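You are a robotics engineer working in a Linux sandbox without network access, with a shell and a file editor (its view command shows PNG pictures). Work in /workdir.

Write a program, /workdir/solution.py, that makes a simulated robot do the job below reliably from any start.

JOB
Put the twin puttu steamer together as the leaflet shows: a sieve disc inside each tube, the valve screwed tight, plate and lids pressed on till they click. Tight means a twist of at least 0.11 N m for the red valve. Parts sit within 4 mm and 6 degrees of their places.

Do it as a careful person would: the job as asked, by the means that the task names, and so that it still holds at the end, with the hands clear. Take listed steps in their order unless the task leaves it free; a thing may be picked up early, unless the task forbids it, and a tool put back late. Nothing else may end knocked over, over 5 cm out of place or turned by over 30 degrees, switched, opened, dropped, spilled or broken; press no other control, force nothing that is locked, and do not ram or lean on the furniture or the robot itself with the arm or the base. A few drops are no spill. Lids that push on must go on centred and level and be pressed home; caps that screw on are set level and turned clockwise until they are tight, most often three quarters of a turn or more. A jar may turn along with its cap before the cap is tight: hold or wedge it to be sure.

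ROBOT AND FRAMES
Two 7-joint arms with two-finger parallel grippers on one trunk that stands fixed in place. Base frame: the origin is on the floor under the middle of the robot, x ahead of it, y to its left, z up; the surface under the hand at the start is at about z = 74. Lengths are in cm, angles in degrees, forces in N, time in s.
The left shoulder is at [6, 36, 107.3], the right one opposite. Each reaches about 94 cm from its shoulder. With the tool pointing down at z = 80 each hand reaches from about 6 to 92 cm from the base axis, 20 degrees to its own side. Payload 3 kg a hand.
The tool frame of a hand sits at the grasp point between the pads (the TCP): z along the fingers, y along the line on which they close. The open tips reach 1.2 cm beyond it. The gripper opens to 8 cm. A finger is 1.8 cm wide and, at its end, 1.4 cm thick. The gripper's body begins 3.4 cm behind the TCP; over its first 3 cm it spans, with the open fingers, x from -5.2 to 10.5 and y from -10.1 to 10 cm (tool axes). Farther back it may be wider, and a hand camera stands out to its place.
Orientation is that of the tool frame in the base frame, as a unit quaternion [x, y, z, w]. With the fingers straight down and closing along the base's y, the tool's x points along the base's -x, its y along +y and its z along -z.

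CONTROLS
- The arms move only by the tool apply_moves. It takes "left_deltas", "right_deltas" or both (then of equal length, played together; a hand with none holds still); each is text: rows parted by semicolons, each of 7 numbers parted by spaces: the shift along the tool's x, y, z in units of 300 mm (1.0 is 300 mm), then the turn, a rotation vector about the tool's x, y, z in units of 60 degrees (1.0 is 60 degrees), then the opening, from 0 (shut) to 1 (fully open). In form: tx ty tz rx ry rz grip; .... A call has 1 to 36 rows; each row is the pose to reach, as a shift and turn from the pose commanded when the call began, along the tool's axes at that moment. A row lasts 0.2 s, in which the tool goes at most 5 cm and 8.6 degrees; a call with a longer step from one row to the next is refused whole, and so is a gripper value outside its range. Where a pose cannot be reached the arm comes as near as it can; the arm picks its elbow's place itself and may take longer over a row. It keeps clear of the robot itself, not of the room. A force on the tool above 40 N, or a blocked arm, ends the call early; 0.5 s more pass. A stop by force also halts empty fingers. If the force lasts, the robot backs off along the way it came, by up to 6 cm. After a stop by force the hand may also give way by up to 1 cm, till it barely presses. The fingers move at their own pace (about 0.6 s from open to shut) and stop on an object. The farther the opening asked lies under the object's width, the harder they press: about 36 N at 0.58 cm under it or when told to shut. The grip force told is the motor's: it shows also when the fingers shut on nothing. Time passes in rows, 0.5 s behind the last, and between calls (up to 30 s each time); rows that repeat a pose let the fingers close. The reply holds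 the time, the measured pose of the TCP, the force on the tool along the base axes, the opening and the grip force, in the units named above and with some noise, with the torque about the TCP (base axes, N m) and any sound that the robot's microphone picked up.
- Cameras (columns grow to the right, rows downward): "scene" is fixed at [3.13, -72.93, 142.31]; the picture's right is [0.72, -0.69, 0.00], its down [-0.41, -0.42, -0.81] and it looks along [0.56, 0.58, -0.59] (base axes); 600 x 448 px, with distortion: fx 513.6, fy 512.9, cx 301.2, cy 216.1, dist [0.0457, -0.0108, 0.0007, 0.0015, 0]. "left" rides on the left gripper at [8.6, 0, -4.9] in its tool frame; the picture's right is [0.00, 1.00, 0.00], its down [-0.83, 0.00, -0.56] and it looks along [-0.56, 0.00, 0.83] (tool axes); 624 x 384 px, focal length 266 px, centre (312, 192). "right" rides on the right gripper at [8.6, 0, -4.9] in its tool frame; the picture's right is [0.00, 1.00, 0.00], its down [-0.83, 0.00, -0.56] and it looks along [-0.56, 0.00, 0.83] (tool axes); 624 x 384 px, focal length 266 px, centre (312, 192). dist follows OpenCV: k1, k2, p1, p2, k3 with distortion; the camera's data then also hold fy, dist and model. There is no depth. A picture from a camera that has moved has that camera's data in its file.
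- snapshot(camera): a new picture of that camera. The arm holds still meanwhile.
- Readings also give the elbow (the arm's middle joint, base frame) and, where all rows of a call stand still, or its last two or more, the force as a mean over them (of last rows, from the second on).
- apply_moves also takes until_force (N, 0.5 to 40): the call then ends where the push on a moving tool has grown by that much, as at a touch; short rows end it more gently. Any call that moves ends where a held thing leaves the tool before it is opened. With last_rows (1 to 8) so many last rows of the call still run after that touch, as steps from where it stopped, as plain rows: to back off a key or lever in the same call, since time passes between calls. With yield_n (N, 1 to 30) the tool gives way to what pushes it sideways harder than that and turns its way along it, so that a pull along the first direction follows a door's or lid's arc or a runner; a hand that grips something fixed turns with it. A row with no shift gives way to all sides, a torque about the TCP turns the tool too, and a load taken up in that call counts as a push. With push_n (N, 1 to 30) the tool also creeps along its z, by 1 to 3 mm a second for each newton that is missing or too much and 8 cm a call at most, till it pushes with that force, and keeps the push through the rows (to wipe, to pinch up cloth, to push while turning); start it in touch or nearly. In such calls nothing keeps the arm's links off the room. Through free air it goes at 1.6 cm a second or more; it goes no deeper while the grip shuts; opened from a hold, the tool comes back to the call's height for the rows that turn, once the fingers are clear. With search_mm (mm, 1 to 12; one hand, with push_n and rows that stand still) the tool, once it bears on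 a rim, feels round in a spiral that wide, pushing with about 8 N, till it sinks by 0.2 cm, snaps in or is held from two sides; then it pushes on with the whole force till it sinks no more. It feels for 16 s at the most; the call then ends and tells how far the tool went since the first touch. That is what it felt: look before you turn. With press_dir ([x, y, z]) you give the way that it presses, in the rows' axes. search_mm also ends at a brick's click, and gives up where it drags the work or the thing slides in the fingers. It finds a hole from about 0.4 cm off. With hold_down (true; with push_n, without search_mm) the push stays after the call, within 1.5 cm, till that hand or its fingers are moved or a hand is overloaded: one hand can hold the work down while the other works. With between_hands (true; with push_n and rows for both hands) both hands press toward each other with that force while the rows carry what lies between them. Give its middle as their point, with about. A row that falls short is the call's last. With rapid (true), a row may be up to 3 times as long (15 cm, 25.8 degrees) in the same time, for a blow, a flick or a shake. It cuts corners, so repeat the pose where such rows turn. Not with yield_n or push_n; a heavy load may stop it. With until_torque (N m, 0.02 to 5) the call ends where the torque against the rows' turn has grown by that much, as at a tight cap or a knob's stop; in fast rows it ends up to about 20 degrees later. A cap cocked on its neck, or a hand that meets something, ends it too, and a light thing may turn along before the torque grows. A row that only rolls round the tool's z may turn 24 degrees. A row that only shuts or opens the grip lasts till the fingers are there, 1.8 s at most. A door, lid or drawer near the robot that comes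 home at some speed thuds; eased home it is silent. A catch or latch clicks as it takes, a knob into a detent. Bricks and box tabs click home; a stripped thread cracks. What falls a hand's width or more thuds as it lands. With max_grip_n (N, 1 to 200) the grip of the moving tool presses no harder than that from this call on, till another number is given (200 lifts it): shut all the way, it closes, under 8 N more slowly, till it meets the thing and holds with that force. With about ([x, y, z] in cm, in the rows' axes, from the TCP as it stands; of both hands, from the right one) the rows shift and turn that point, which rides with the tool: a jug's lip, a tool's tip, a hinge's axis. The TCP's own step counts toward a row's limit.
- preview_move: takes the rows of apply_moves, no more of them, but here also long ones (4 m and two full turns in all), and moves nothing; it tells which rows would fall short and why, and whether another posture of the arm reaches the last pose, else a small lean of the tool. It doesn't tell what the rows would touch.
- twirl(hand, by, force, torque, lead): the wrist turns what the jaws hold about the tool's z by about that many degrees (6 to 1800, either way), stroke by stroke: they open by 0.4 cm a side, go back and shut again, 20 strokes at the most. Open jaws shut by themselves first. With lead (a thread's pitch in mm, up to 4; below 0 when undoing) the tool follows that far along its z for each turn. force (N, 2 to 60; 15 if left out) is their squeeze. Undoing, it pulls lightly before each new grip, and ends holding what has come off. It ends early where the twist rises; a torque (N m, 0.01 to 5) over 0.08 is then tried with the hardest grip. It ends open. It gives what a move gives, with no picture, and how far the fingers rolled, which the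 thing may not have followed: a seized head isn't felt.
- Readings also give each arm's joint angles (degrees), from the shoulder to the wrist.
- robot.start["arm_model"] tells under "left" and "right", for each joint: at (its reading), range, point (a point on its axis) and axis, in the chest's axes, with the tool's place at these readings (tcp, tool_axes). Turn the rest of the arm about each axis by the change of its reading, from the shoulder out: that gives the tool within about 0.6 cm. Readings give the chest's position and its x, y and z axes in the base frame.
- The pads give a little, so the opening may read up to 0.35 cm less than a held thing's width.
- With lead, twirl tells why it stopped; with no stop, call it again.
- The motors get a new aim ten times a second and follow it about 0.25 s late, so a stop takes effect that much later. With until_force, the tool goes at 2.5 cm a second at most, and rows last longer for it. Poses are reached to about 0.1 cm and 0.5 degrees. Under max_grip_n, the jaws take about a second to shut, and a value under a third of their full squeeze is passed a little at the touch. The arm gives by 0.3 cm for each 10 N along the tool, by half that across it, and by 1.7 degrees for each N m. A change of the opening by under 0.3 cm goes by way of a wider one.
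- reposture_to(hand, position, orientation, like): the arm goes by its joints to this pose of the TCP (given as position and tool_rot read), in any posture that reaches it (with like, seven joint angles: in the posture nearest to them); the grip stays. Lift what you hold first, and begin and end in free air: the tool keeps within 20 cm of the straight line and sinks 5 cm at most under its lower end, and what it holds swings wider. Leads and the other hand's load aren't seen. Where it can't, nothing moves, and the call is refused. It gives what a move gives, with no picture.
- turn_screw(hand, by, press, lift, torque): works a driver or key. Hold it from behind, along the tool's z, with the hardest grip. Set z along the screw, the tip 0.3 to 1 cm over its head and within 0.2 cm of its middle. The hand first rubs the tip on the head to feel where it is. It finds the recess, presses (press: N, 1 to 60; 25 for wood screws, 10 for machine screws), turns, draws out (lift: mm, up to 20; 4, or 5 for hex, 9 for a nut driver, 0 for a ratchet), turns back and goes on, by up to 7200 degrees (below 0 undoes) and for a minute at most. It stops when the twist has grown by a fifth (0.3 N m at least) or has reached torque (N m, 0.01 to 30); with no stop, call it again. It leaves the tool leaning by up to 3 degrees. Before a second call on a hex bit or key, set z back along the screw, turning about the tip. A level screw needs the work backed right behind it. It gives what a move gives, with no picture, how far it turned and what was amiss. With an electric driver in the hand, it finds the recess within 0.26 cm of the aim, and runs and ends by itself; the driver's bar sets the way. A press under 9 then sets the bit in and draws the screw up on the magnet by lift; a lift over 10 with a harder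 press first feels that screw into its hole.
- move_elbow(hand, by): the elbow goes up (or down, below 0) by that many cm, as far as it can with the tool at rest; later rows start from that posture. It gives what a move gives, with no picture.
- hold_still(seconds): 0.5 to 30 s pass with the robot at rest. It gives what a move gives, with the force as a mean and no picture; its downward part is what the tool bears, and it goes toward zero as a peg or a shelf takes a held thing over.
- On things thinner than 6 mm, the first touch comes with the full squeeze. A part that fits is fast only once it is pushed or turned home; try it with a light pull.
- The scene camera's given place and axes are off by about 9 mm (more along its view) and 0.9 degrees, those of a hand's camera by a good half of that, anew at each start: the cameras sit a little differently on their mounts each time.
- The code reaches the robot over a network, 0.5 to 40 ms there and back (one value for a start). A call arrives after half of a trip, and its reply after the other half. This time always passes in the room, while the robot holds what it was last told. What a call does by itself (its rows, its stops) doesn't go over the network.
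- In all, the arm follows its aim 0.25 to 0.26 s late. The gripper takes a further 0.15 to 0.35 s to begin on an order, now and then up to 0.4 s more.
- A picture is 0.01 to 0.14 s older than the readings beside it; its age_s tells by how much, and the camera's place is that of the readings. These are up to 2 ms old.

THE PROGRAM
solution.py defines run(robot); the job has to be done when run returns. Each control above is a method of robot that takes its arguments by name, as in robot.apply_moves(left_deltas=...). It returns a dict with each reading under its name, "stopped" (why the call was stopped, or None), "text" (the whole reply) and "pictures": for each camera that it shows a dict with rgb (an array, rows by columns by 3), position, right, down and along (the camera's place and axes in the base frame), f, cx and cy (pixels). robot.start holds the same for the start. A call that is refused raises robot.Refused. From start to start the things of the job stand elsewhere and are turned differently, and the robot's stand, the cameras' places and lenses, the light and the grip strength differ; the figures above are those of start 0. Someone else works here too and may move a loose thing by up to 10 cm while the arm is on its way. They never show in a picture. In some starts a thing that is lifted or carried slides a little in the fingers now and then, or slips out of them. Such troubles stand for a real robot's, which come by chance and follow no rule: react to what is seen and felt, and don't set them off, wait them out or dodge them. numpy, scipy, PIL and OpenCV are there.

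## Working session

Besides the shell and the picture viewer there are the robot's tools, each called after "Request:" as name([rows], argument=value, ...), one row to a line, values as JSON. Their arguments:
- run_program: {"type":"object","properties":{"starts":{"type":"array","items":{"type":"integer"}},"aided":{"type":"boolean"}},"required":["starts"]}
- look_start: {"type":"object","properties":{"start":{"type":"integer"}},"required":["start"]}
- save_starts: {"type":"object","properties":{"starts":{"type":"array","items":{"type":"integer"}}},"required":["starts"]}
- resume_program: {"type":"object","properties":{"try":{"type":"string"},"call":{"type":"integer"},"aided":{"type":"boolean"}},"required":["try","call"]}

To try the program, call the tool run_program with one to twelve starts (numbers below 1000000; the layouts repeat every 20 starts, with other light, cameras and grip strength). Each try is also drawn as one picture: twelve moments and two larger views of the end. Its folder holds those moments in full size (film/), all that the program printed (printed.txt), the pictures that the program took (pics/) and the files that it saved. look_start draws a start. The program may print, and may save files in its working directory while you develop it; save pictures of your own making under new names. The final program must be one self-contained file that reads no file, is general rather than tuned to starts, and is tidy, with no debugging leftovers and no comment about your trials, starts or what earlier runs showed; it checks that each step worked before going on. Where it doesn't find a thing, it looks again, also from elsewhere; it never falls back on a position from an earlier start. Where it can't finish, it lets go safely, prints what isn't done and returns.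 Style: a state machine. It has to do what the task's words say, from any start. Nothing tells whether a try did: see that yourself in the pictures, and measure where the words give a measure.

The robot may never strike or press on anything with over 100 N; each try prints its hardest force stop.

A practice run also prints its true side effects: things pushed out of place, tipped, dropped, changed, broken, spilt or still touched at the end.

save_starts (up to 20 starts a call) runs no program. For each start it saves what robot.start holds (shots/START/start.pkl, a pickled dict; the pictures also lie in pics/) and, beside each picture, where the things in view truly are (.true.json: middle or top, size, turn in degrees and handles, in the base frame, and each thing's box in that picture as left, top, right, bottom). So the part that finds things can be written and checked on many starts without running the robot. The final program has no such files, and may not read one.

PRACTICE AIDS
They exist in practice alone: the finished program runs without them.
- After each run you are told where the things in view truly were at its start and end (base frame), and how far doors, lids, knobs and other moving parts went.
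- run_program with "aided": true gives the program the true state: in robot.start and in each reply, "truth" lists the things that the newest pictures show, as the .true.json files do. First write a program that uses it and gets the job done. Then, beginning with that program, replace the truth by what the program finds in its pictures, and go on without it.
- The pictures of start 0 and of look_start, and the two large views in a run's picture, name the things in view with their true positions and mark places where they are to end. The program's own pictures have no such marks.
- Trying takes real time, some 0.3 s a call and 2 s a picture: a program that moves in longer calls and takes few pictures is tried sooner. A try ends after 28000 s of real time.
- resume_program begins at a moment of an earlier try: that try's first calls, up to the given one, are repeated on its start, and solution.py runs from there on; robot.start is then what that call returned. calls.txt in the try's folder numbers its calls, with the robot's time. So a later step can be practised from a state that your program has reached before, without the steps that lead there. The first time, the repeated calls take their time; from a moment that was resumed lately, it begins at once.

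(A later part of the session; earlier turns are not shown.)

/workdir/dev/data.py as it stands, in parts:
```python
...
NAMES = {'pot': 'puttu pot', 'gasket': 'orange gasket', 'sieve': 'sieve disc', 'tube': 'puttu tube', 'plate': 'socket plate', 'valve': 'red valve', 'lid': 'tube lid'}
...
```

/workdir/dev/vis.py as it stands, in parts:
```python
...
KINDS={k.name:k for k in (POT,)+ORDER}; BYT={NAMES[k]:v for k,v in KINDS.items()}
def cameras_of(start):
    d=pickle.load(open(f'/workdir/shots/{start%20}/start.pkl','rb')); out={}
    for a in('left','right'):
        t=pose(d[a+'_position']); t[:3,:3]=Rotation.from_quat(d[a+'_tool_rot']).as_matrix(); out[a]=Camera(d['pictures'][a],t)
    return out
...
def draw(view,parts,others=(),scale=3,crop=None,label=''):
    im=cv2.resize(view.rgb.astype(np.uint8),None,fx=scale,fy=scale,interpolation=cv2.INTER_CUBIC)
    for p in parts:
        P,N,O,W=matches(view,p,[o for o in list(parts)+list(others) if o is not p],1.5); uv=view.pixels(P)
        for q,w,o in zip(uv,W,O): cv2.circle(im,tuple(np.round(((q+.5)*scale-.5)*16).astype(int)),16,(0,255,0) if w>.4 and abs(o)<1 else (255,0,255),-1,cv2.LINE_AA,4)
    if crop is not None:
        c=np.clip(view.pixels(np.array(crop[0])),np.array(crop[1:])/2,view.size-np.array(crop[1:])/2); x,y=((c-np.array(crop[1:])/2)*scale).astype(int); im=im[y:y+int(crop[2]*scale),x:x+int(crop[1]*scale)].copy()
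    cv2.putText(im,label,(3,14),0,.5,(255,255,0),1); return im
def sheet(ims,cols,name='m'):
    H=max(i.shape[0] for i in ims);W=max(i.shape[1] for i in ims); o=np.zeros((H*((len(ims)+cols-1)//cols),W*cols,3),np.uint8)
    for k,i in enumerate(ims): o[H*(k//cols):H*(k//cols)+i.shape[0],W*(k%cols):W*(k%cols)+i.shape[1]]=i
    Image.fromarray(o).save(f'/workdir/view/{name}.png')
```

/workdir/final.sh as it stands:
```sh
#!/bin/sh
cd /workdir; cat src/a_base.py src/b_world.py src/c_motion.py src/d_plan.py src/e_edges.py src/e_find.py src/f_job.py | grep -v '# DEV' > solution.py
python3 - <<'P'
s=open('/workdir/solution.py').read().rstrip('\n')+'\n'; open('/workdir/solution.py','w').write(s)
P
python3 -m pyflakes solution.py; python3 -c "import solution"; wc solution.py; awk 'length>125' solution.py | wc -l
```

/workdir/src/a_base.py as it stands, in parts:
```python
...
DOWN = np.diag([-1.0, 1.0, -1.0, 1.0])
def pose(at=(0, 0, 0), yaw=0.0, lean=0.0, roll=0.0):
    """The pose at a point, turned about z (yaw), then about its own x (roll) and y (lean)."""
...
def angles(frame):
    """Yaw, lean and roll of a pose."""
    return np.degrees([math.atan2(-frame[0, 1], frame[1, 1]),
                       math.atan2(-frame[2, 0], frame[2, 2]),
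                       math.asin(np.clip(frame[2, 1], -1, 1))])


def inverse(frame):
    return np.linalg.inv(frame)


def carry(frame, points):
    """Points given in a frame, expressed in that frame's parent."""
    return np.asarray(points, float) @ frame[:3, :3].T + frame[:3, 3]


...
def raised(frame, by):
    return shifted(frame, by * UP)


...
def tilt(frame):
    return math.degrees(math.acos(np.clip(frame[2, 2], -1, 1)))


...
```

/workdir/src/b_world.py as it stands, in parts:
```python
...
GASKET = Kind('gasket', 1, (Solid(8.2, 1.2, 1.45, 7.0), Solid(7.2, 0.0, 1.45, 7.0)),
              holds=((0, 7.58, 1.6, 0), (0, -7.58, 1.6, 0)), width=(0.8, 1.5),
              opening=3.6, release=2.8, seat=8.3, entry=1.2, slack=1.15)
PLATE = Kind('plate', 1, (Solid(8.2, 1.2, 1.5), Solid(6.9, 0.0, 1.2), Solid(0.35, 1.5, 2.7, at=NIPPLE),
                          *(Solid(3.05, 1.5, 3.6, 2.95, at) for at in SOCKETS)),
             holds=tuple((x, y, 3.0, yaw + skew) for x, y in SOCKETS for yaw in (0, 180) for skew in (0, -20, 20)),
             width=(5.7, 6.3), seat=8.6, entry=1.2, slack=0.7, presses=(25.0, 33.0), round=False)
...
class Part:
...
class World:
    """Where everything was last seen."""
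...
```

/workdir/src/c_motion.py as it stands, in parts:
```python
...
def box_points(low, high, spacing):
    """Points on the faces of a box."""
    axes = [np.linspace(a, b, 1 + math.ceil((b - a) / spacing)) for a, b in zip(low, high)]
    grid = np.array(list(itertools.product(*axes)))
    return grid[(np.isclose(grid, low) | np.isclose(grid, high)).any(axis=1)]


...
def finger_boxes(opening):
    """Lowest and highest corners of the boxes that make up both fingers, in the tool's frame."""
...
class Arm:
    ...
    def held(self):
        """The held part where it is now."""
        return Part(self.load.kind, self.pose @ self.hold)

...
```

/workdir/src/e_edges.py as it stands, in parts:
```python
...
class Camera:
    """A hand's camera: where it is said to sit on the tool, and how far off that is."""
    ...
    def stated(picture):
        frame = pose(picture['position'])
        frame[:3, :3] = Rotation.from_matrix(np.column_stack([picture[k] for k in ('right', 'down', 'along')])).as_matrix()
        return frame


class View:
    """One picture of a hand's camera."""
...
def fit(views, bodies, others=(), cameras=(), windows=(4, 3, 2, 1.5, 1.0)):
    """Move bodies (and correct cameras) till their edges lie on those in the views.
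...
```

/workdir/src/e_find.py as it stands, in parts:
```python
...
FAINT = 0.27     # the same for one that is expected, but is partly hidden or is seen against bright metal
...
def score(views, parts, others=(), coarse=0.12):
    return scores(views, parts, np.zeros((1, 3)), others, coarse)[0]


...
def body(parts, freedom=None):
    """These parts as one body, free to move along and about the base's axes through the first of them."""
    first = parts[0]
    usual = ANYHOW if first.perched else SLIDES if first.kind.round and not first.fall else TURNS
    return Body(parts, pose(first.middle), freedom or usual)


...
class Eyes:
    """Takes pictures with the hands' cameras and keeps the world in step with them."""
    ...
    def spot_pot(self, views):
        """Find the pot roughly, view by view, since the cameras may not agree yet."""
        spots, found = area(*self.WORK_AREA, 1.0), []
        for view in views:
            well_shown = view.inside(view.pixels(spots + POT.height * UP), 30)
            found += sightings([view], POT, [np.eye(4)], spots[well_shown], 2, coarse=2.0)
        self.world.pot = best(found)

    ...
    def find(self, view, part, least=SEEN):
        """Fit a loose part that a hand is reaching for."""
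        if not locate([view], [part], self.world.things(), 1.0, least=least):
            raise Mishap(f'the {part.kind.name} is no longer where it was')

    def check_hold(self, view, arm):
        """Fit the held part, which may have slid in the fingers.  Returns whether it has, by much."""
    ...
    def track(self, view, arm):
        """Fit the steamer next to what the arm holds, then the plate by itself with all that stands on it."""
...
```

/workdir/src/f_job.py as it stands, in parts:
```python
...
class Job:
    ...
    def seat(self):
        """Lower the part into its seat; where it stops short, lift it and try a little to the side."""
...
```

View /workdir/view/m.png

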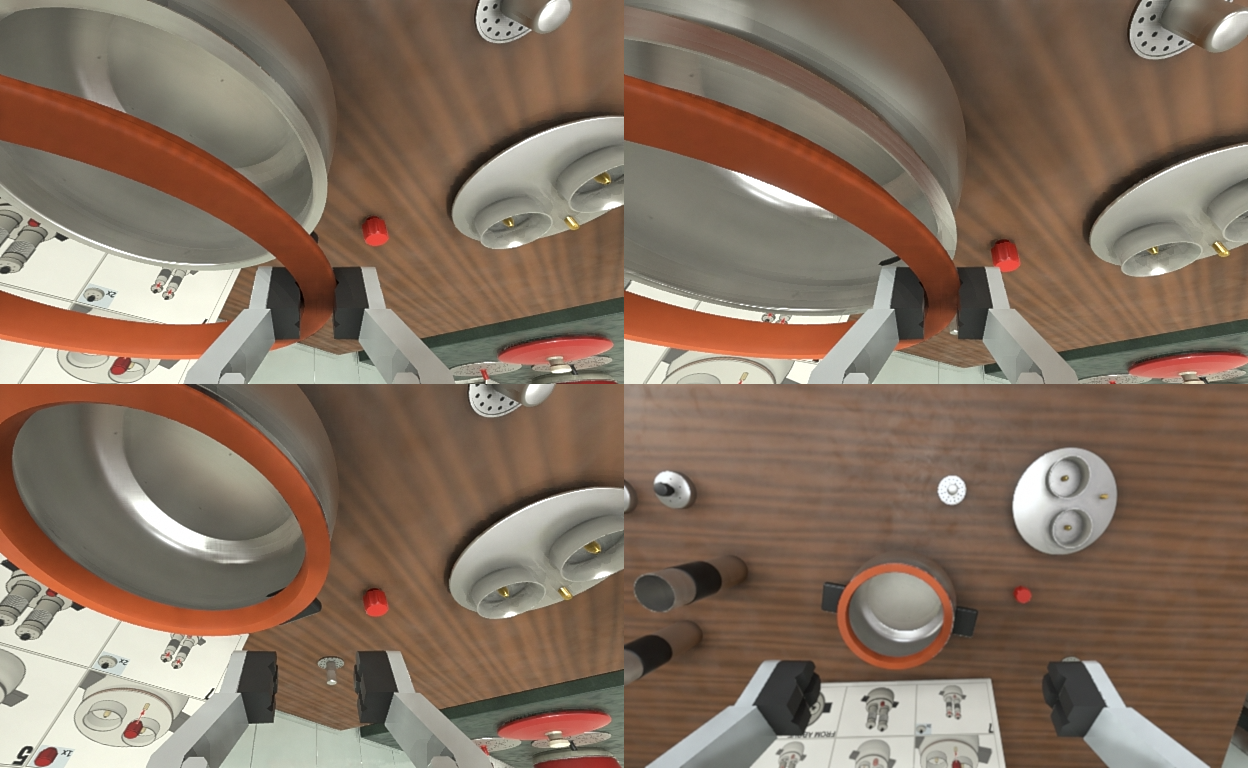

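```bash
cd /workdir; cat > dev/tidy.py <<'E'
exec(open('/workdir/dev/vis.py').read())
import json
class Replay:
    def __init__(s,run,start):
        s.d=glob.glob(f'/workdir/runs/{run}_start{start}')[0]; s.cams=cameras_of(start)
        s.files={int(os.path.basename(f).split('_')[0]):f for f in glob.glob(s.d+'/pics/*.png') if '/000_' not in f}
        s.idx=sorted(s.files); s.world=World(); s.eyes=Eyes.__new__(Eyes); s.eyes.world=s.world; s.eyes.cameras=s.cams
    def view(s,i,w=8):
        f=s.files[i]; p=json.load(open(f[:-3]+'json')); p['rgb']=np.array(Image.open(f).convert('RGB'))
        return View(p,s.cams[f.split('_')[-1][:-4]],w)
    def calibrate(s,n):
        V=[s.view(i) for i in s.idx[:6+n]]; s.eyes.spot_pot(V[:6]); s.eyes.calibrate(V[:6],V[6:]); s.V=V[:6]
E
cat > dev/t30.py <<'E'
exec(open('/workdir/dev/tidy.py').read())
R=Replay('027',103); R.calibrate(7); w=R.world; print(w.pot.pose[:3,3])
for views in ([R.view(59,2.8)],[R.view(i) for i in (63,65,68,70,72,75)]):
    g=Part(GASKET,w.seat(GASKET,0)); fit(views,[body([g],(1,1,.5,4,4,0))],[w.pot],windows=(8,6,4,3,2,1.5,1,1))
    print(score(views,[g],[w.pot]),g.pose[:3,3]-w.seat(GASKET,0)[:3,3],g.pose[:3,2],tilt(g.pose))
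v=R.view(53,1.1); print(v.tool, v.tool[:3,3]-w.pot.pose[:3,3])
print(np.hypot(*(R.view(59).tool[:2,3]-w.pot.pose[:2,3])), R.view(59).tool[:3,3]-w.pot.pose[:3,3])
sheet([draw(R.view(59,2.8),[g],[w.pot],2)],1)
E
python3 dev/t30.py
```

```text
   calibrated [0.75 0.78 0.74 0.72 0.71 0.77 0.78] [ 0.22  0.39  0.51 -0.18 -0.21 -0.15] [-0.24  0.59  0.31  0.08  0.46 -0.16]
[69.47056552 12.53941641 74.        ]
0.8622149048066466 [-0.0295646  -0.17836361  0.36601697] [0.02065708 0.04254455 0.998881  ] 2.7107769623118068
0.8555221115681216 [-0.11269688 -0.19178825  0.43979466] [0.02350057 0.04357379 0.99877377] 2.837707539461535
[[-0.64978063 -0.7466679   0.14238043 63.65294818]
 [-0.73036921  0.66518954  0.15518924 17.17194336]
 [-0.21058479 -0.00315132 -0.97757052 86.13343901]
 [ 0.          0.          0.          1.        ]] [-5.81761735  4.63252695 12.13343901]
7.352924852684755 [-5.90111503  4.38660977 16.94170171]
```

View /workdir/view/m.png

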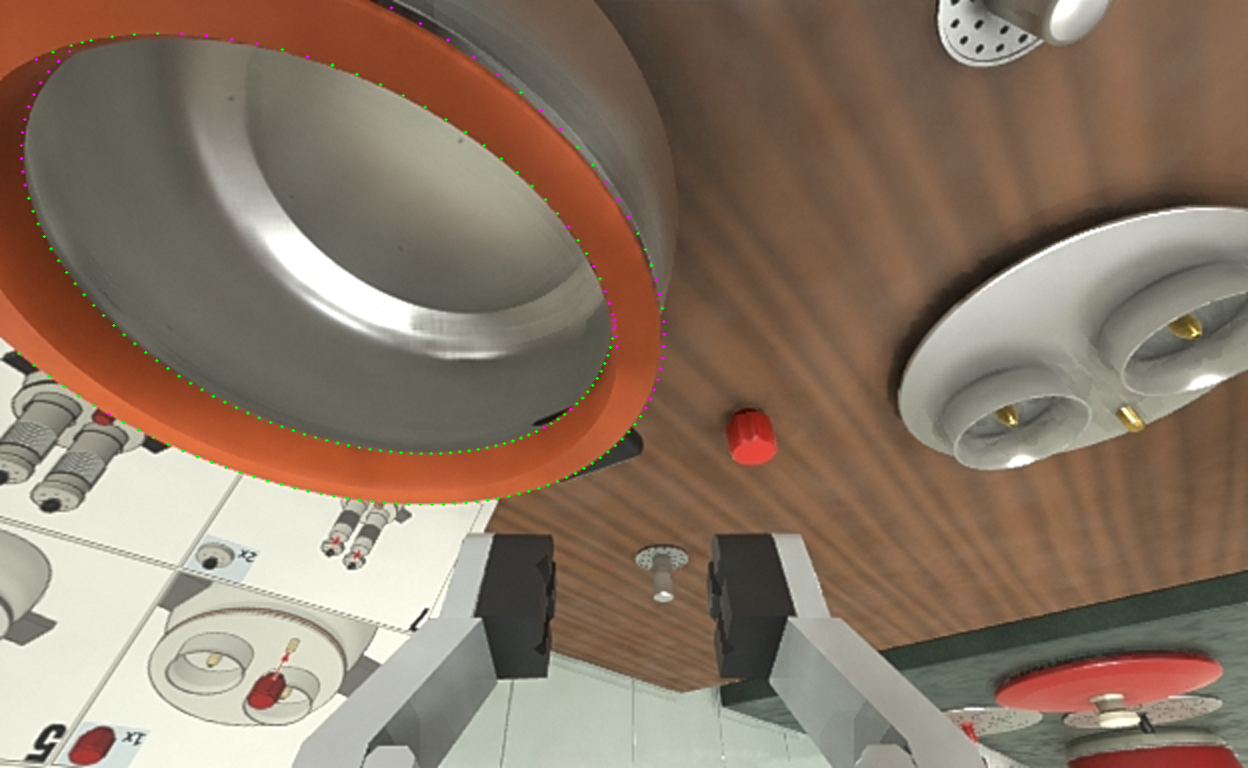

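```bash
cd /workdir; cat > dev/t31.py <<'E'
exec(open('/workdir/dev/tidy.py').read())
R=Replay('027',103); R.calibrate(7); w=R.world; E=R.eyes
g=Part(GASKET,pose((79.1,-14.1,74))); w.parts.append(g)
E.find(R.view(41,3.6),g); E.find(R.view(43,3.6),g); v=R.view(48,1.1); E.find(v,g,FAINT); print(g.pose[:3,3])
class A: pass
a=A(); a.load=g; a.taken=v.tool; a.hold=inverse(v.tool)@g.pose; a.held=lambda: Part(GASKET,a.pose@a.hold); print(a.hold[:3,3])
ims=[]
for i in (51,53):
    v=R.view(i,1.1); a.pose=v.tool; E.check_hold(v,a); ims.append(draw(v,[w.pot,a.held()],[],2)); E.track(v,a); print(w.pot.pose[:3,3],a.held().pose[:3,3])
ims.append(draw(v,[w.pot,a.held()],[],2))
sheet(ims[1:],1)
E
python3 dev/t31.py
```

```text
   calibrated [0.75 0.78 0.74 0.72 0.71 0.77 0.78] [ 0.22  0.39  0.51 -0.18 -0.21 -0.15] [-0.24  0.59  0.31  0.08  0.46 -0.16]
   locate ['gasket'] 1 score 0.80 [ 0.17  0.05 -0.  ] turn 0.0 
   locate ['gasket'] 1 score 0.78 [-0.01 -0.01  0.  ] turn 0.0 
   locate ['gasket'] 1 score 0.66 [ 0.39  0.14 -0.  ] turn 0.0 
[ 79.65723433 -13.92003383  74.        ]
[-0.091355   -7.47144715  1.86025342]
   hold gasket was 0.75
   locate ['pot'] 1 score 0.51 [ 0.05 -0.02 -0.  ] turn 0.0 
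[69.52553719 12.51442923 74.        ] [69.36626694 12.50928556 87.53964651]
   hold gasket was 0.77
   locate ['pot'] 1 score 0.39 [-0.09 -0.21 -0.  ] turn 0.0 
[69.43792652 12.3086777  74.        ] [69.55586231 12.55742908 84.35769303]
```

View /workdir/view/m.png

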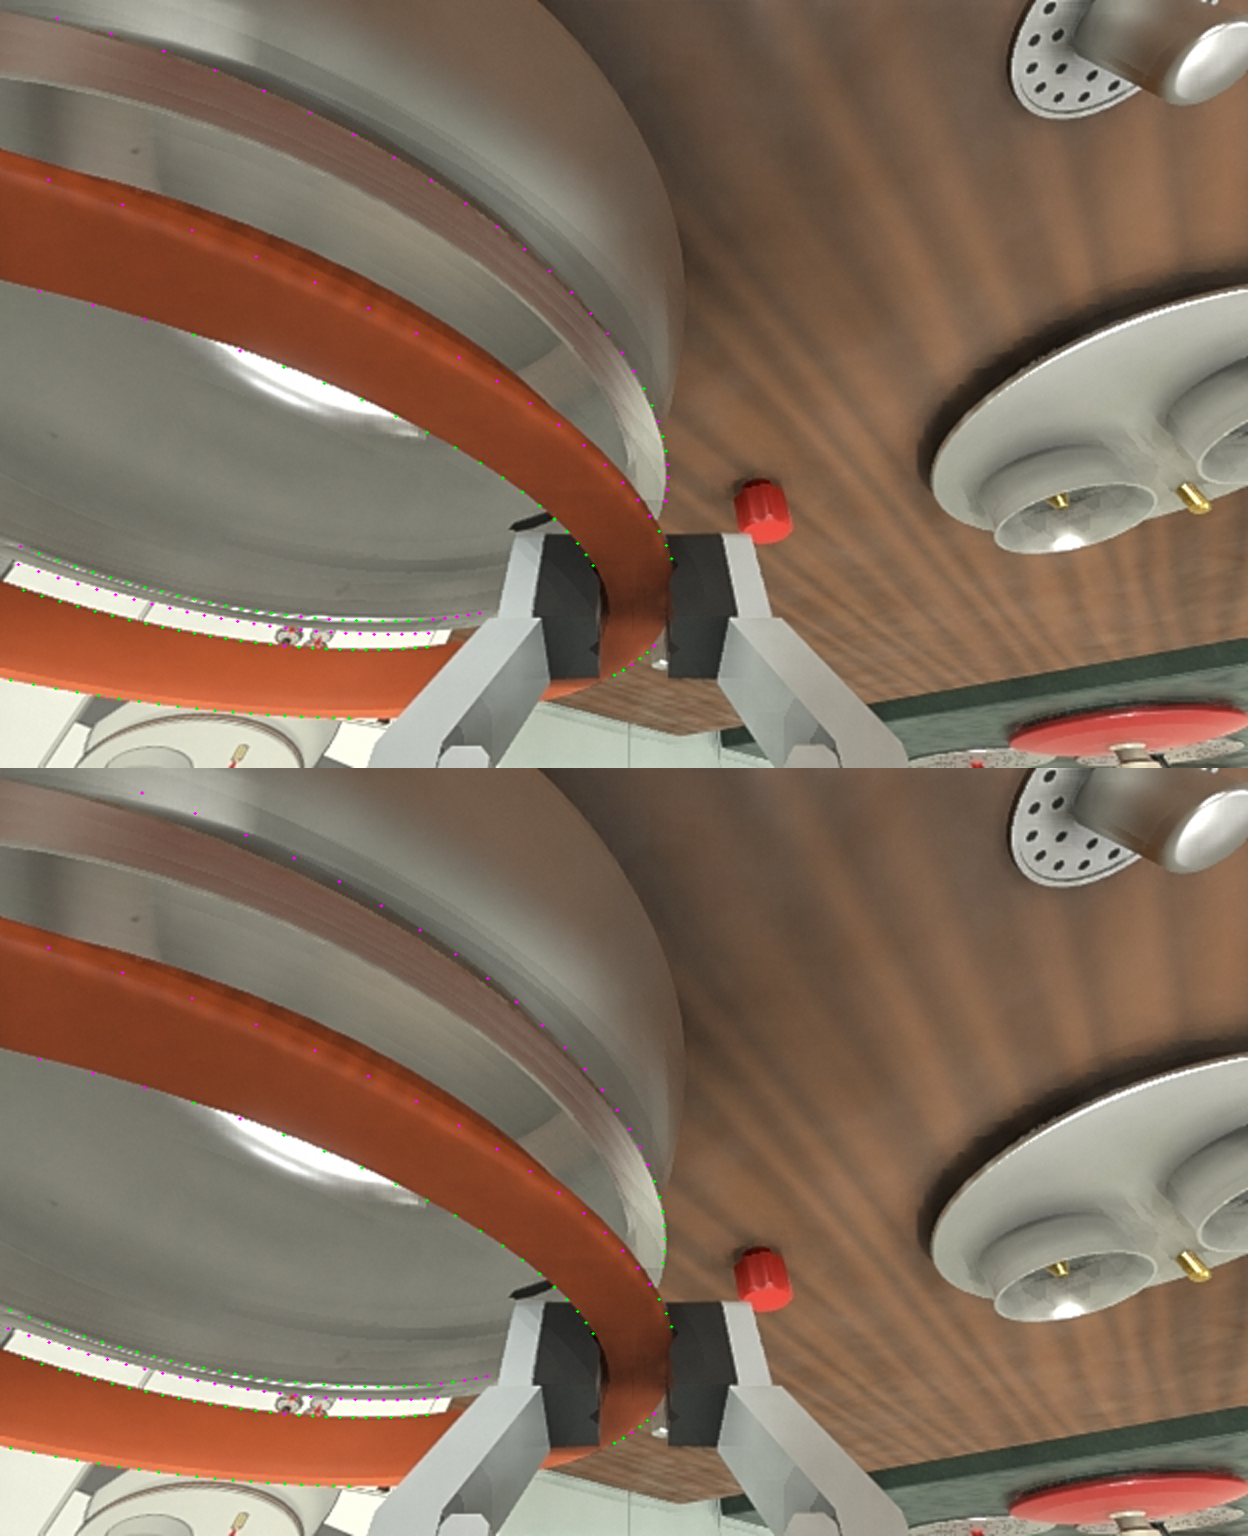

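```bash
cd /workdir; cat > dev/t32.py <<'E'
exec(open('/workdir/dev/vis.py').read())
from collections import defaultdict
H=defaultdict(list); P=defaultdict(list)
for d in sorted(glob.glob('runs/0*')):
    try: L=pickle.load(open(d+'/log.pkl','rb'))
    except Exception: continue
    S=[e for e in L if isinstance(e,dict) and e.get('name')=='snapshot' and 'mounts' in e and e['r'].get('truth')]
    if not S or int(d[5:8])<int(sys.argv[1]): continue
    cams=cameras_of(int(d.split('start')[1])); T=lambda e: Camera.stated(e['cam'])@inverse(cams[e['kw']['camera']].mount)
    for k,e in enumerate(S):
        a=e['kw']['camera']
        if e['state']=='bring' and S[k-1]['state']=='grasp' and S[k-1].get('plan'):
            kind=KINDS[e['arms'][a][0]]; nominal=inverse(T(S[k-1]))@S[k-1]['plan'][2]; out=[]
            for h in (nominal,e['arms'][a][1]):
                c=carry(T(e)@h,(0,0,kind.height/2)); t=min(e['r']['truth'],key=lambda t:np.linalg.norm(t['centre']-c))
                yaw=angles(T(e)@DOWN)[0]; out+=list((pose(yaw=yaw)[:3,:3].T@(c-t['centre']))[:2])
            if max(np.abs(out))<1: H[kind.name].append(out)
            seq=[]
            for j in (0,1,2):
                if k+j>=len(S): break
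                f=S[k+j]; name='pot' if kind in (GASKET,PLATE) else 'plate'
                t=[t for t in e['r']['truth'] if t['name']==NAMES[name]]; p=[p for p in f['world'] if p[0]==name]
                if t and p: seq+=list((pose(yaw=yaw)[:3,:3].T@(p[0][1][:3,3]-t[0]['centre']))[:2])
            if len(seq)==6 and S[k+1]['state']=='seat' and max(np.abs(seq[2:]))<1: P[kind.name].append(seq)
rms=lambda v: np.round(np.sqrt((np.array(v)**2).mean(axis=0)),2)
print('hold: before-grasp xy, fitted xy')
for k,v in H.items(): print(k,len(v),'mean',np.round(np.mean(v,axis=0),2),'rms',rms(v),'max',np.round(np.abs(v).max(axis=0),2))
print('base: before, after bring, after seat look')
for k,v in P.items(): print(k,len(v),'mean',np.round(np.mean(v,axis=0),2),'rms',rms(v),'max',np.round(np.abs(v).max(axis=0),2))
E
python3 dev/t32.py 15; ls runs | cut -c1-3 | uniq -c | tail -15
```

```text
hold: before-grasp xy, fitted xy
gasket 43 mean [0.06 0.05 0.01 0.  ] rms [0.18 0.11 0.1  0.06] max [0.4  0.21 0.48 0.19]
plate 36 mean [ 0.02 -0.01  0.04  0.02] rms [0.08 0.06 0.1  0.08] max [0.35 0.13 0.37 0.2 ]
valve 36 mean [-0.01  0.03  0.04  0.04] rms [0.07 0.07 0.11 0.09] max [0.22 0.15 0.35 0.26]
sieve 59 mean [ 0.   -0.01  0.03  0.02] rms [0.06 0.06 0.1  0.08] max [0.15 0.15 0.41 0.24]
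tube 50 mean [-0.01 -0.    0.04 -0.  ] rms [0.1  0.06 0.11 0.05] max [0.35 0.15 0.43 0.13]
lid 43 mean [0.01 0.01 0.02 0.  ] rms [0.05 0.05 0.12 0.07] max [0.11 0.12 0.41 0.16]
base: before, after bring, after seat look
gasket 36 mean [-0.02  0.01  0.01 -0.01 -0.   -0.02] rms [0.04 0.05 0.04 0.04 0.11 0.07] max [0.09 0.14 0.09 0.11 0.55 0.36]
plate 29 mean [ 0.   -0.01 -0.01 -0.01 -0.03 -0.03] rms [0.06 0.06 0.07 0.07 0.07 0.08] max [0.14 0.13 0.16 0.17 0.14 0.17]
valve 28 mean [0.01 0.   0.03 0.02 0.03 0.03] rms [0.07 0.06 0.05 0.05 0.06 0.06] max [0.15 0.14 0.11 0.13 0.13 0.13]
sieve 50 mean [0.02 0.03 0.04 0.01 0.04 0.02] rms [0.06 0.07 0.07 0.05 0.07 0.06] max [0.14 0.26 0.14 0.13 0.14 0.18]
tube 40 mean [ 0.02 -0.01  0.02 -0.02  0.03 -0.02] rms [0.06 0.06 0.06 0.05 0.06 0.05] max [0.15 0.13 0.16 0.11 0.16 0.13]
lid 35 mean [ 0.02 -0.01  0.04 -0.    0.04 -0.  ] rms [0.06 0.05 0.07 0.05 0.07 0.05] max [0.15 0.13 0.16 0.09 0.16 0.13]
      1 013
     12 014
      1 015
     10 016
      4 017
     10 018
      4 019
      1 020
      1 021
      1 022
      1 023
      4 024
      6 025
      8 026
      6 027
```

```bash
cd /workdir; cat > dev/t33.py <<'E'
exec(open('/workdir/dev/vis.py').read())
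from collections import defaultdict
H=defaultdict(list)
for d in sorted(glob.glob('runs/0*')):
    try: L=pickle.load(open(d+'/log.pkl','rb'))
    except Exception: continue
    S=[e for e in L if isinstance(e,dict) and e.get('name')=='snapshot' and 'mounts' in e and e['r'].get('truth')]
    if not S or int(d[5:8])<int(sys.argv[1]): continue
    cams=cameras_of(int(d.split('start')[1])); T=lambda e: Camera.stated(e['cam'])@inverse(cams[e['kw']['camera']].mount)
    for k,e in enumerate(S[:-2]):
        a=e['kw']['camera']
        if e['state']=='bring' and S[k-1]['state']=='grasp' and S[k-1].get('plan') and S[k+1]['state']=='seat':
            kind=KINDS[e['arms'][a][0]]; G=T(S[k-1]); 
            look1=inverse(G)@S[k-2]['plan'][2]; look2=inverse(G)@S[k-1]['plan'][2]; fitted=e['arms'][a][1]
            f=S[k+1]; name='pot' if kind in (GASKET,PLATE) else 'plate'; R=pose(yaw=angles(T(f)@DOWN)[0])[:3,:3].T
            t=[t for t in f['r']['truth'] if t['name']==NAMES[name]] or [t for t in e['r']['truth'] if t['name']==NAMES[name]]; p=[p for p in f['world'] if p[0]==name]
            if not (t and p): continue
            base=(R@(p[0][1][:3,3]-t[0]['centre']))[:2]; out=[]
            for h in (look1,look2,fitted):
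                c=carry(T(f)@h,(0,0,kind.height/2)); t=min(f['r']['truth'],key=lambda t:np.linalg.norm(t['centre']-c))
                out+=list((R@(c-t['centre']))[:2]-base)
            out+=[carry(inverse(T(f)),t['centre'])[1] if kind is not GASKET else abs(carry(inverse(T(f)),t['centre'])[1])-7.58, (R@(t['centre']-T(f)[:3,3]))[0]]
            if max(np.abs(out[:6]))<1: H[kind.name].append(out)
            if max(np.abs(out[:6]))>.25 and len(sys.argv)>2: print(d,kind.name,np.round(out,2),'lean %.0f'%angles(G@DOWN)[1])
rms=lambda v: np.round(np.sqrt((np.array(v)**2).mean(axis=0)),2)
print('look1 xy, look2 xy, fitted xy (all less base error), true y in tool, true x')
for k,v in H.items(): print(k,len(v),'\n mean',np.round(np.mean(v,axis=0),2),'\n rms ',rms(v),'\n max ',np.round(np.abs(v).max(axis=0),2))
E
python3 dev/t33.py 16 v
```

```text
runs/017_start40 gasket [ 0.32  0.12  0.24  0.14 -0.01  0.05 -0.14 -0.21] lean 0
runs/017_start40 gasket [ 0.29 -0.01  0.22  0.04 -0.03 -0.   -0.09 -0.25] lean 0
runs/017_start40 gasket [ 0.39  0.03  0.32  0.04  0.01  0.02 -0.11 -0.24] lean -0
runs/017_start40 gasket [ 0.34 -0.01  0.27  0.02 -0.05  0.02 -0.07 -0.24] lean -0
runs/017_start45 gasket [-0.21  0.19 -0.26  0.19 -0.12  0.03 -0.08  0.26] lean -0
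runs/017_start45 plate [ 0.34 -0.1   0.32 -0.1   0.33 -0.08  0.02  3.75] lean -0
runs/018_start46 valve [ 0.09  0.06  0.12  0.07  0.31 -0.04  0.03 -0.23] lean -0
runs/018_start48 plate [ 0.08  0.14  0.09  0.17  0.07  0.33 -0.13  3.85] lean 0
runs/018_start49 tube [-0.37  0.26 -0.36  0.26 -0.09  0.09 -0.09  0.22] lean 0
runs/018_start51 gasket [-0.27 -0.06 -0.29 -0.07 -0.01 -0.09 -0.15  0.25] lean -0
runs/018_start52 gasket [ 0.28  0.15  0.28  0.15  0.04  0.03 -0.09 -0.3 ] lean 0
runs/018_start54 gasket [-0.36  0.05 -0.35  0.05 -0.12  0.06 -0.13  0.32] lean -0
runs/018_start55 tube [-0.3  -0.07 -0.28 -0.05 -0.05 -0.05  0.02  0.25] lean 0
runs/018_start55 tube [-0.41  0.07 -0.44  0.08 -0.    0.2  -0.09  0.41] lean -0
runs/019_start56 gasket [-0.04  0.25 -0.04  0.21  0.05  0.07 -0.14  0.03] lean 0
runs/019_start57 gasket [ 0.48  0.08  0.44  0.08  0.02 -0.04 -0.03 -0.23] lean -0
runs/026_start77 gasket [ 0.41  0.01  0.36  0.02 -0.06 -0.09 -0.05 -0.3 ] lean 0
runs/026_start80 gasket [ 0.37  0.15  0.3   0.15  0.    0.05 -0.14 -0.22] lean -0
runs/026_start83 gasket [ 0.26 -0.04  0.2  -0.04  0.04 -0.07 -0.11 -0.23] lean -0
runs/026_start85 gasket [-0.31 -0.04 -0.31 -0.04 -0.07 -0.01 -0.07  0.24] lean 0
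look1 xy, look2 xy, fitted xy (all less base error), true y in tool, true x
gasket 36 
 mean [ 0.08  0.05  0.06  0.05 -0.01  0.   -0.09 -0.05] 
 rms  [0.23 0.11 0.21 0.11 0.06 0.05 0.1  0.2 ] 
 max  [0.48 0.25 0.44 0.21 0.13 0.11 0.17 0.32]
plate 29 
 mean [ 0.03 -0.01  0.03 -0.    0.06  0.03  0.1   3.77] 
 rms  [0.1  0.09 0.1  0.09 0.12 0.11 0.48 3.78] 
 max  [0.34 0.23 0.32 0.21 0.33 0.33 1.35 3.93]
valve 28 
 mean [-0.02  0.   -0.04  0.    0.02  0.01 -0.02 -0.04] 
 rms  [0.06 0.08 0.07 0.08 0.1  0.08 0.07 0.09] 
 max  [0.13 0.15 0.15 0.14 0.31 0.17 0.14 0.23]
sieve 50 
 mean [-0.03 -0.01 -0.05 -0.01 -0.01  0.02 -0.02 -0.01] 
 rms  [0.06 0.08 0.07 0.08 0.07 0.07 0.07 0.1 ] 
 max  [0.13 0.16 0.18 0.15 0.21 0.19 0.15 0.24]
tube 40 
 mean [-0.05  0.02 -0.04  0.02  0.    0.02  0.    0.02] 
 rms  [0.13 0.1  0.13 0.1  0.07 0.07 0.05 0.12] 
 max  [0.41 0.26 0.44 0.26 0.22 0.2  0.11 0.41]
lid 35 
 mean [-0.03  0.02 -0.04  0.01 -0.05  0.   -0.01  0.01] 
 rms  [0.06 0.07 0.07 0.07 0.07 0.09 0.05 0.06] 
 max  [0.15 0.14 0.19 0.13 0.17 0.2  0.11 0.13]
```

```bash
cd /workdir; ls runs/027_start101/pics/*.png | sed 's/.*\///; s/.png//' | tr '\n' ' '; sed -n 100,125p runs/027_start101/calls.txt | tr '\n' ';'; ls runs/027_start101/film
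```

```text
000_left 000_right 000_scene 002_left 005_left 007_left 010_right 012_right 015_right 019_left 021_left 024_left 026_left 030_right 033_right 035_right 038_right 042_right 044_right 049_right 052_right 054_right 060_right 063_right 065_right 070_right 073_right 075_right 080_right 084_right 089_right 093_right 098_right 105_right 109_left 111_left 116_left 119_left 121_left 129_left 131_left 137_left 139_left 141_left 144_right 146_right 148_right 152_left 158_right 161_right 198_right 204_left 206_left 210_left 212_left 214_left 220_left 223_right 225_right 229_left 231_left 233_left 235_right 237_right 239_right 244_right 246_right 250_right 254_right 256_right 261_right 263_right 265_right 270_right 272_right 274_right 281_right 283_right 285_right 289_right 293_right 295_right 301_right 303_right 305_right 310_right 313_right 315_right 320_right 322_right 325_right 329_right 331_right 333_right 338_right 342_left 345_right 100 181.2 s apply_moves;101 183.1 s apply_moves;102 186.0 s apply_moves;103 187.1 s apply_moves;104 188.4 s apply_moves;105 190.3 s apply_moves;106 190.3 s snapshot;107 193.6 s apply_moves;108 193.6 s snapshot;109 195.5 s apply_moves;110 197.4 s apply_moves;111 202.6 s apply_moves;112 205.3 s apply_moves;113 205.3 s snapshot;114 207.9 s apply_moves;115 207.9 s snapshot;116 210.6 s apply_moves;117 210.6 s snapshot;118 213.4 s apply_moves;119 213.4 s snapshot;120 215.9 s apply_moves;121 215.9 s snapshot;122 218.7 s apply_moves;123 218.7 s snapshot;124 225.8 s apply_moves;125 230.8 s apply_moves;00_0s.png
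01_25s.png
02_56s.png
03_95s.png
04_122s.png
05_160s.png
06_203s.png
07_255s.png
08_314s.png
09_399s.png
10_498s.png
11_597s.png
```

View /workdir/runs/027_start101/film.png

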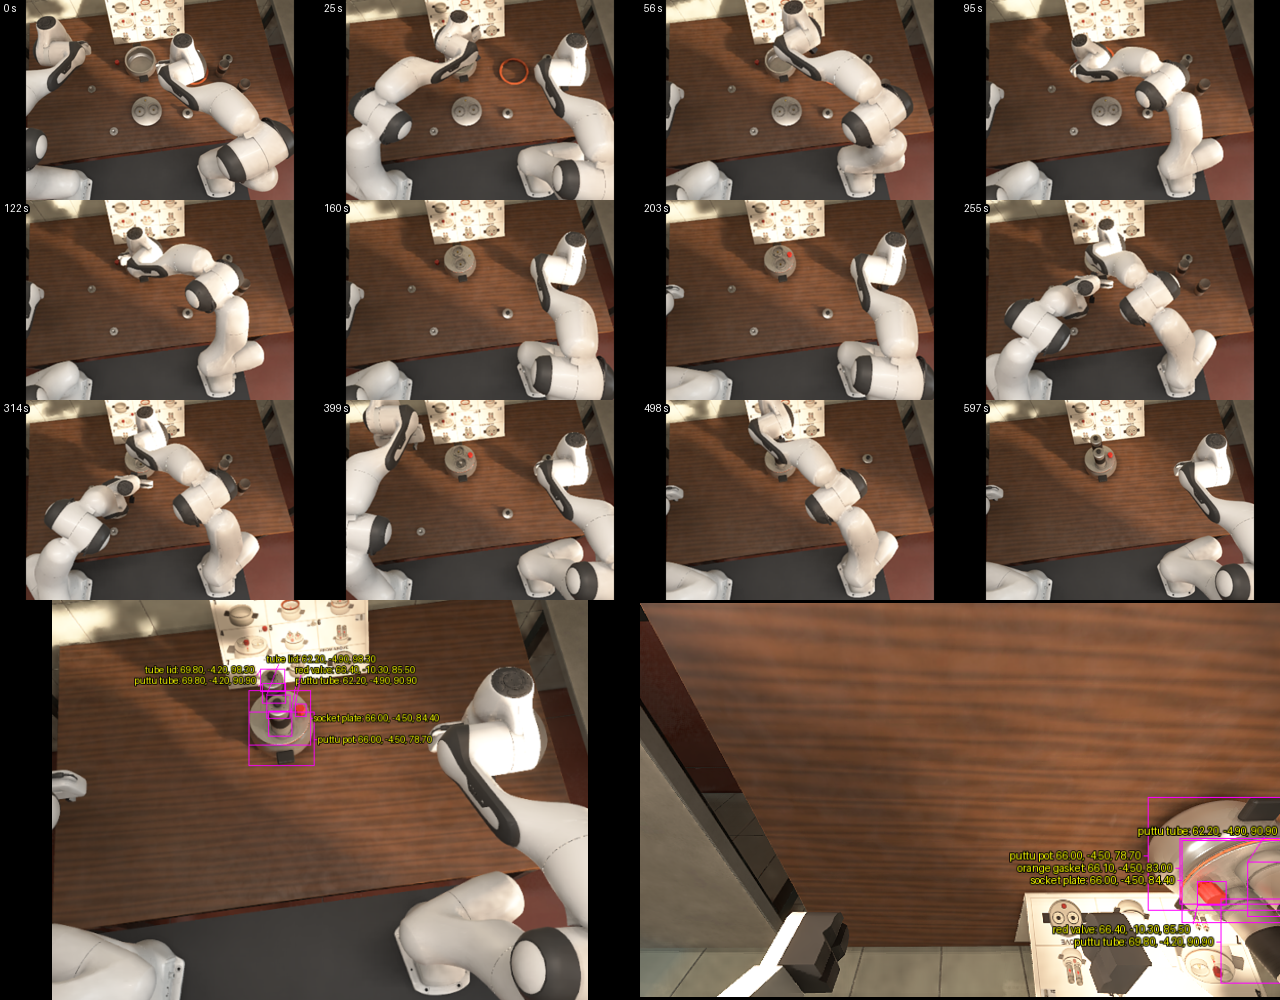

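```bash
cd /workdir; cat > dev/t34.py <<'E'
exec(open('/workdir/dev/tidy.py').read())
R=Replay('027',101)
pot=pose((65.8,-4.5,74),5)
ims=[]
for i in (129,131,137,152):
    v=R.view(i,0); t=inverse(pot)@v.tool; print(i,np.round(t[:3,3],2),np.round(angles(t@DOWN),1)); ims.append(draw(v,[],[],1,label=str(i)))
    if i in(131,152):
        t=raised(t,-9); P=np.vstack([carry(t,box_points(*b,0.2)) for b in finger_boxes(0)])
        r=np.hypot(*P[:,:2].T)
        for z in np.arange(5,11,.5):
            m=(P[:,2]>=z)&(P[:,2]<z+.5)
            if m.any(): print('  z',z,'min r %.2f'%r[m].min(),'min y %.2f'%P[m,1].min())
sheet(ims,2)
E
python3 dev/t34.py
```

```text
129 [ 0.26 -5.41 18.46] [-43.9 -12.    0.2]
131 [-10.72   5.18  15.82] [-39.5 -27.9  -0.4]
  z 5.0 min r 11.71 min y 4.13
  z 5.5 min r 10.66 min y 3.57
  z 6.0 min r 10.31 min y 3.24
  z 6.5 min r 10.48 min y 3.35
  z 7.0 min r 10.75 min y 3.53
  z 7.5 min r 11.01 min y 3.52
  z 8.0 min r 11.22 min y 3.41
  z 8.5 min r 11.48 min y 3.39
  z 9.0 min r 11.73 min y 3.28
  z 9.5 min r 11.99 min y 3.46
  z 10.0 min r 12.27 min y 3.64
137 [-11.93  46.09  38.27] [-4.6 20.  -0.1]
152 [-11.     4.94  15.73] [-19.6 -28.1  -0.2]
  z 5.0 min r 11.89 min y 3.58
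  z 5.5 min r 10.83 min y 3.28
  z 6.0 min r 10.66 min y 3.17
  z 6.5 min r 10.93 min y 3.26
  z 7.0 min r 11.20 min y 3.23
  z 7.5 min r 11.47 min y 2.94
  z 8.0 min r 11.73 min y 2.84
  z 8.5 min r 11.99 min y 2.55
  z 9.0 min r 12.26 min y 2.58
  z 9.5 min r 12.54 min y 2.68
  z 10.0 min r 12.82 min y 2.77
```

View /workdir/view/m.png

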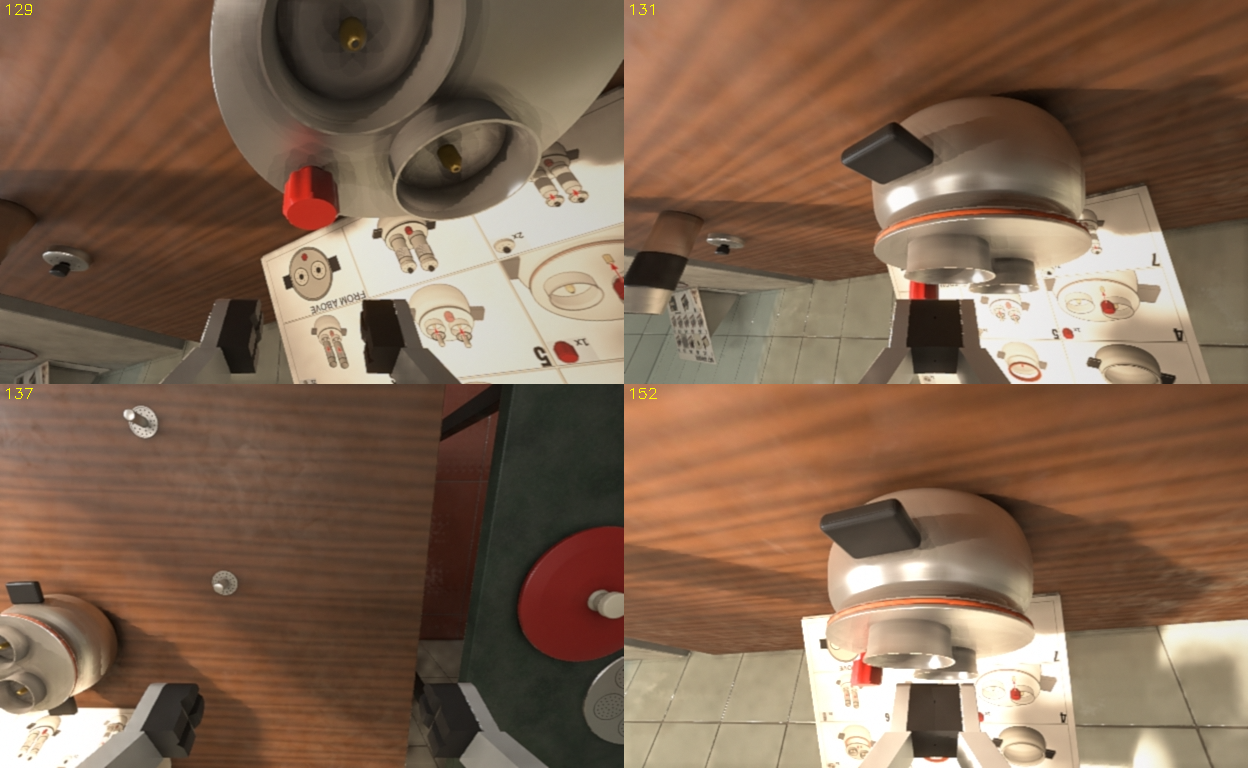

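```bash
cd /workdir; cat dev/exp.sh; cat > dev/x_wedge.py <<'E'
def run(robot):
    r=robot.start
    print({k:r[k] for k in r if k.startswith('left')})
    f=pose(r['left_position']); f[:3,:3]=Rotation.from_quat(r['left_tool_rot']).as_matrix()
    d=f[:3,:3].T@np.array([0,0,-1.])/30
    row=lambda h:' '.join('%.5f'%v for v in [*(d*h),0,0,0,0])
    r=robot.apply_moves(left_deltas=';'.join(row(h) for h in [.4,.8,1.2,1.6,2,2.4,2.8,2.8]),until_force=4)
    print(r['stopped'],{k:r[k] for k in r if k.startswith('left')})
    for _ in range(4):
        r=robot.apply_moves(left_deltas=';'.join(row(h) for h in [.15,.15,.15]))
        print(r['stopped'],r['left_position'],r['left_contact_force'],r['left_torque'])
    robot.snapshot(camera='left'); robot.snapshot(camera='scene')
E
cat src/a_base.py dev/x_wedge.py > solution.py
```

```text
#!/bin/sh
# dev/exp.sh body.py : sources + a body that redefines run, + dev wrapper
cd /workdir; ./mk.sh src/a_base.py src/b_world.py src/c_motion.py src/d_plan.py src/e_edges.py src/e_find.py src/f_job.py $1 src/z_dev.py; python3 -c "import solution"
```

Request:
resume_program(try="027_start101", call=109, aided=true)

```text
start 101: the program ran to its end; ended at 202 s after 7 calls; force stops 0; side effects: pt pot is still touched; picture: runs/028_start101/film.png
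truly, at the start (base frame, cm): puttu pot middle [65.8, -4.5, 78.7], turned -175.0 degrees; orange gasket middle [58.3, -33.8, 74.7], turned 0.0 degrees; sieve disc middle [30.0, 14.0, 75.8], turned 142.0 degrees; puttu tube middle [55.2, -48.2, 80.7], turned 12.0 degrees; sieve disc middle [55.7, 24.5, 75.8], turned -150.0 degrees; puttu tube middle [43.1, -56.3, 80.7], turned 91.0 degrees; socket plate middle [38.6, -4.6, 75.8], turned 90.0 degrees; red valve middle [69.6, 8.9, 75.3], turned 6.0 degrees; tube lid middle [34.3, -26.4, 75.5], turned -142.0 degrees; tube lid middle [63.5, -54.4, 75.5], turned 79.0 degrees
truly, at the end (base frame, cm): puttu pot middle [66.0, -4.2, 78.7], turned -178.0 degrees; orange gasket middle [66.0, -4.2, 83.0], turned 20.0 degrees; sieve disc middle [30.0, 14.0, 75.8], turned 142.0 degrees; puttu tube middle [55.2, -48.2, 80.7], turned 12.0 degrees; puttu tube middle [43.1, -56.3, 80.7], turned 91.0 degrees; socket plate middle [66.0, -4.2, 84.4], turned 6.0 degrees; red valve middle [66.5, -10.0, 85.8], turned 72.0 degrees; tube lid middle [34.3, -26.4, 75.5], turned -142.0 degrees; tube lid middle [63.5, -54.4, 75.5], turned 79.0 degrees; leaflet middle [91.5, -11.3, 87.3], turned -90.0 degrees
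{'left_position': [54.67, -0.51, 83.4], 'left_tool_rot': [0.288, 0.926, -0.074, 0.233], 'left_contact_force': [0.2, -0.4, -1.3], 'left_torque': [0.04, 0.04, -0.01], 'left_gripper_width': 0.0, 'left_gripper_force': 18.9, 'left_joint angles': [40.1, 29.3, -2.3, 131.1, 3.7, -8.7, -0.1], 'left_elbow': [23.64, 21.38, 130.63], "left joints allow a turn about the tool's z of": [280.0, -180.0]}
stopped in row 7 (left hand): the force on the tool changed by as much as was asked; the commanded pose now lies on the row's line, as far along as the tool got {'left_position': [54.55, -0.55, 81.56], 'left_tool_rot': [0.288, 0.926, -0.074, 0.233], 'left_contact_force': [0.3, 0.4, 1.0], 'left_torque': [0.03, 0.01, -0.01], 'left_gripper_width': 0.0, 'left_gripper_force': 18.8, 'left_joint angles': [39.8, 32.0, -2.0, 130.4, 3.7, -10.7, 0.0], 'left_elbow': [24.42, 20.93, 129.89], "left joints allow a turn about the tool's z of": [280.0, -190.0]}
None [54.55, -0.55, 81.55] [-0.6, 1.3, 2.6] [-0.02, -0.02, 0.0]
None [54.55, -0.55, 81.54] [-4.1, 1.9, 7.1] [-0.13, 0.02, -0.03]
None [54.55, -0.56, 81.54] [-4.3, 1.4, 8.7] [-0.14, -0.02, -0.03]
None [54.55, -0.56, 81.53] [-5.8, 2.4, 10.6] [-0.2, 0.03, -0.1]
```

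```bash
cd /workdir; ./final.sh >/dev/null 2>&1; ls runs/028_start101/pics | tail -4; python3 - <<'E'
from PIL import Image
import glob
fs=sorted(glob.glob('runs/028_start101/pics/*.png'))[-2:]
o=Image.new('RGB',(1300,600))
o.paste(Image.open(fs[0]),(0,0)); o.paste(Image.open(fs[1]).crop((60,40,330,280)).resize((675,600),Image.BICUBIC),(625,0))
o.save('view/m.png')
E
```

```text
140_left.json
140_left.png
141_scene.json
141_scene.png
```

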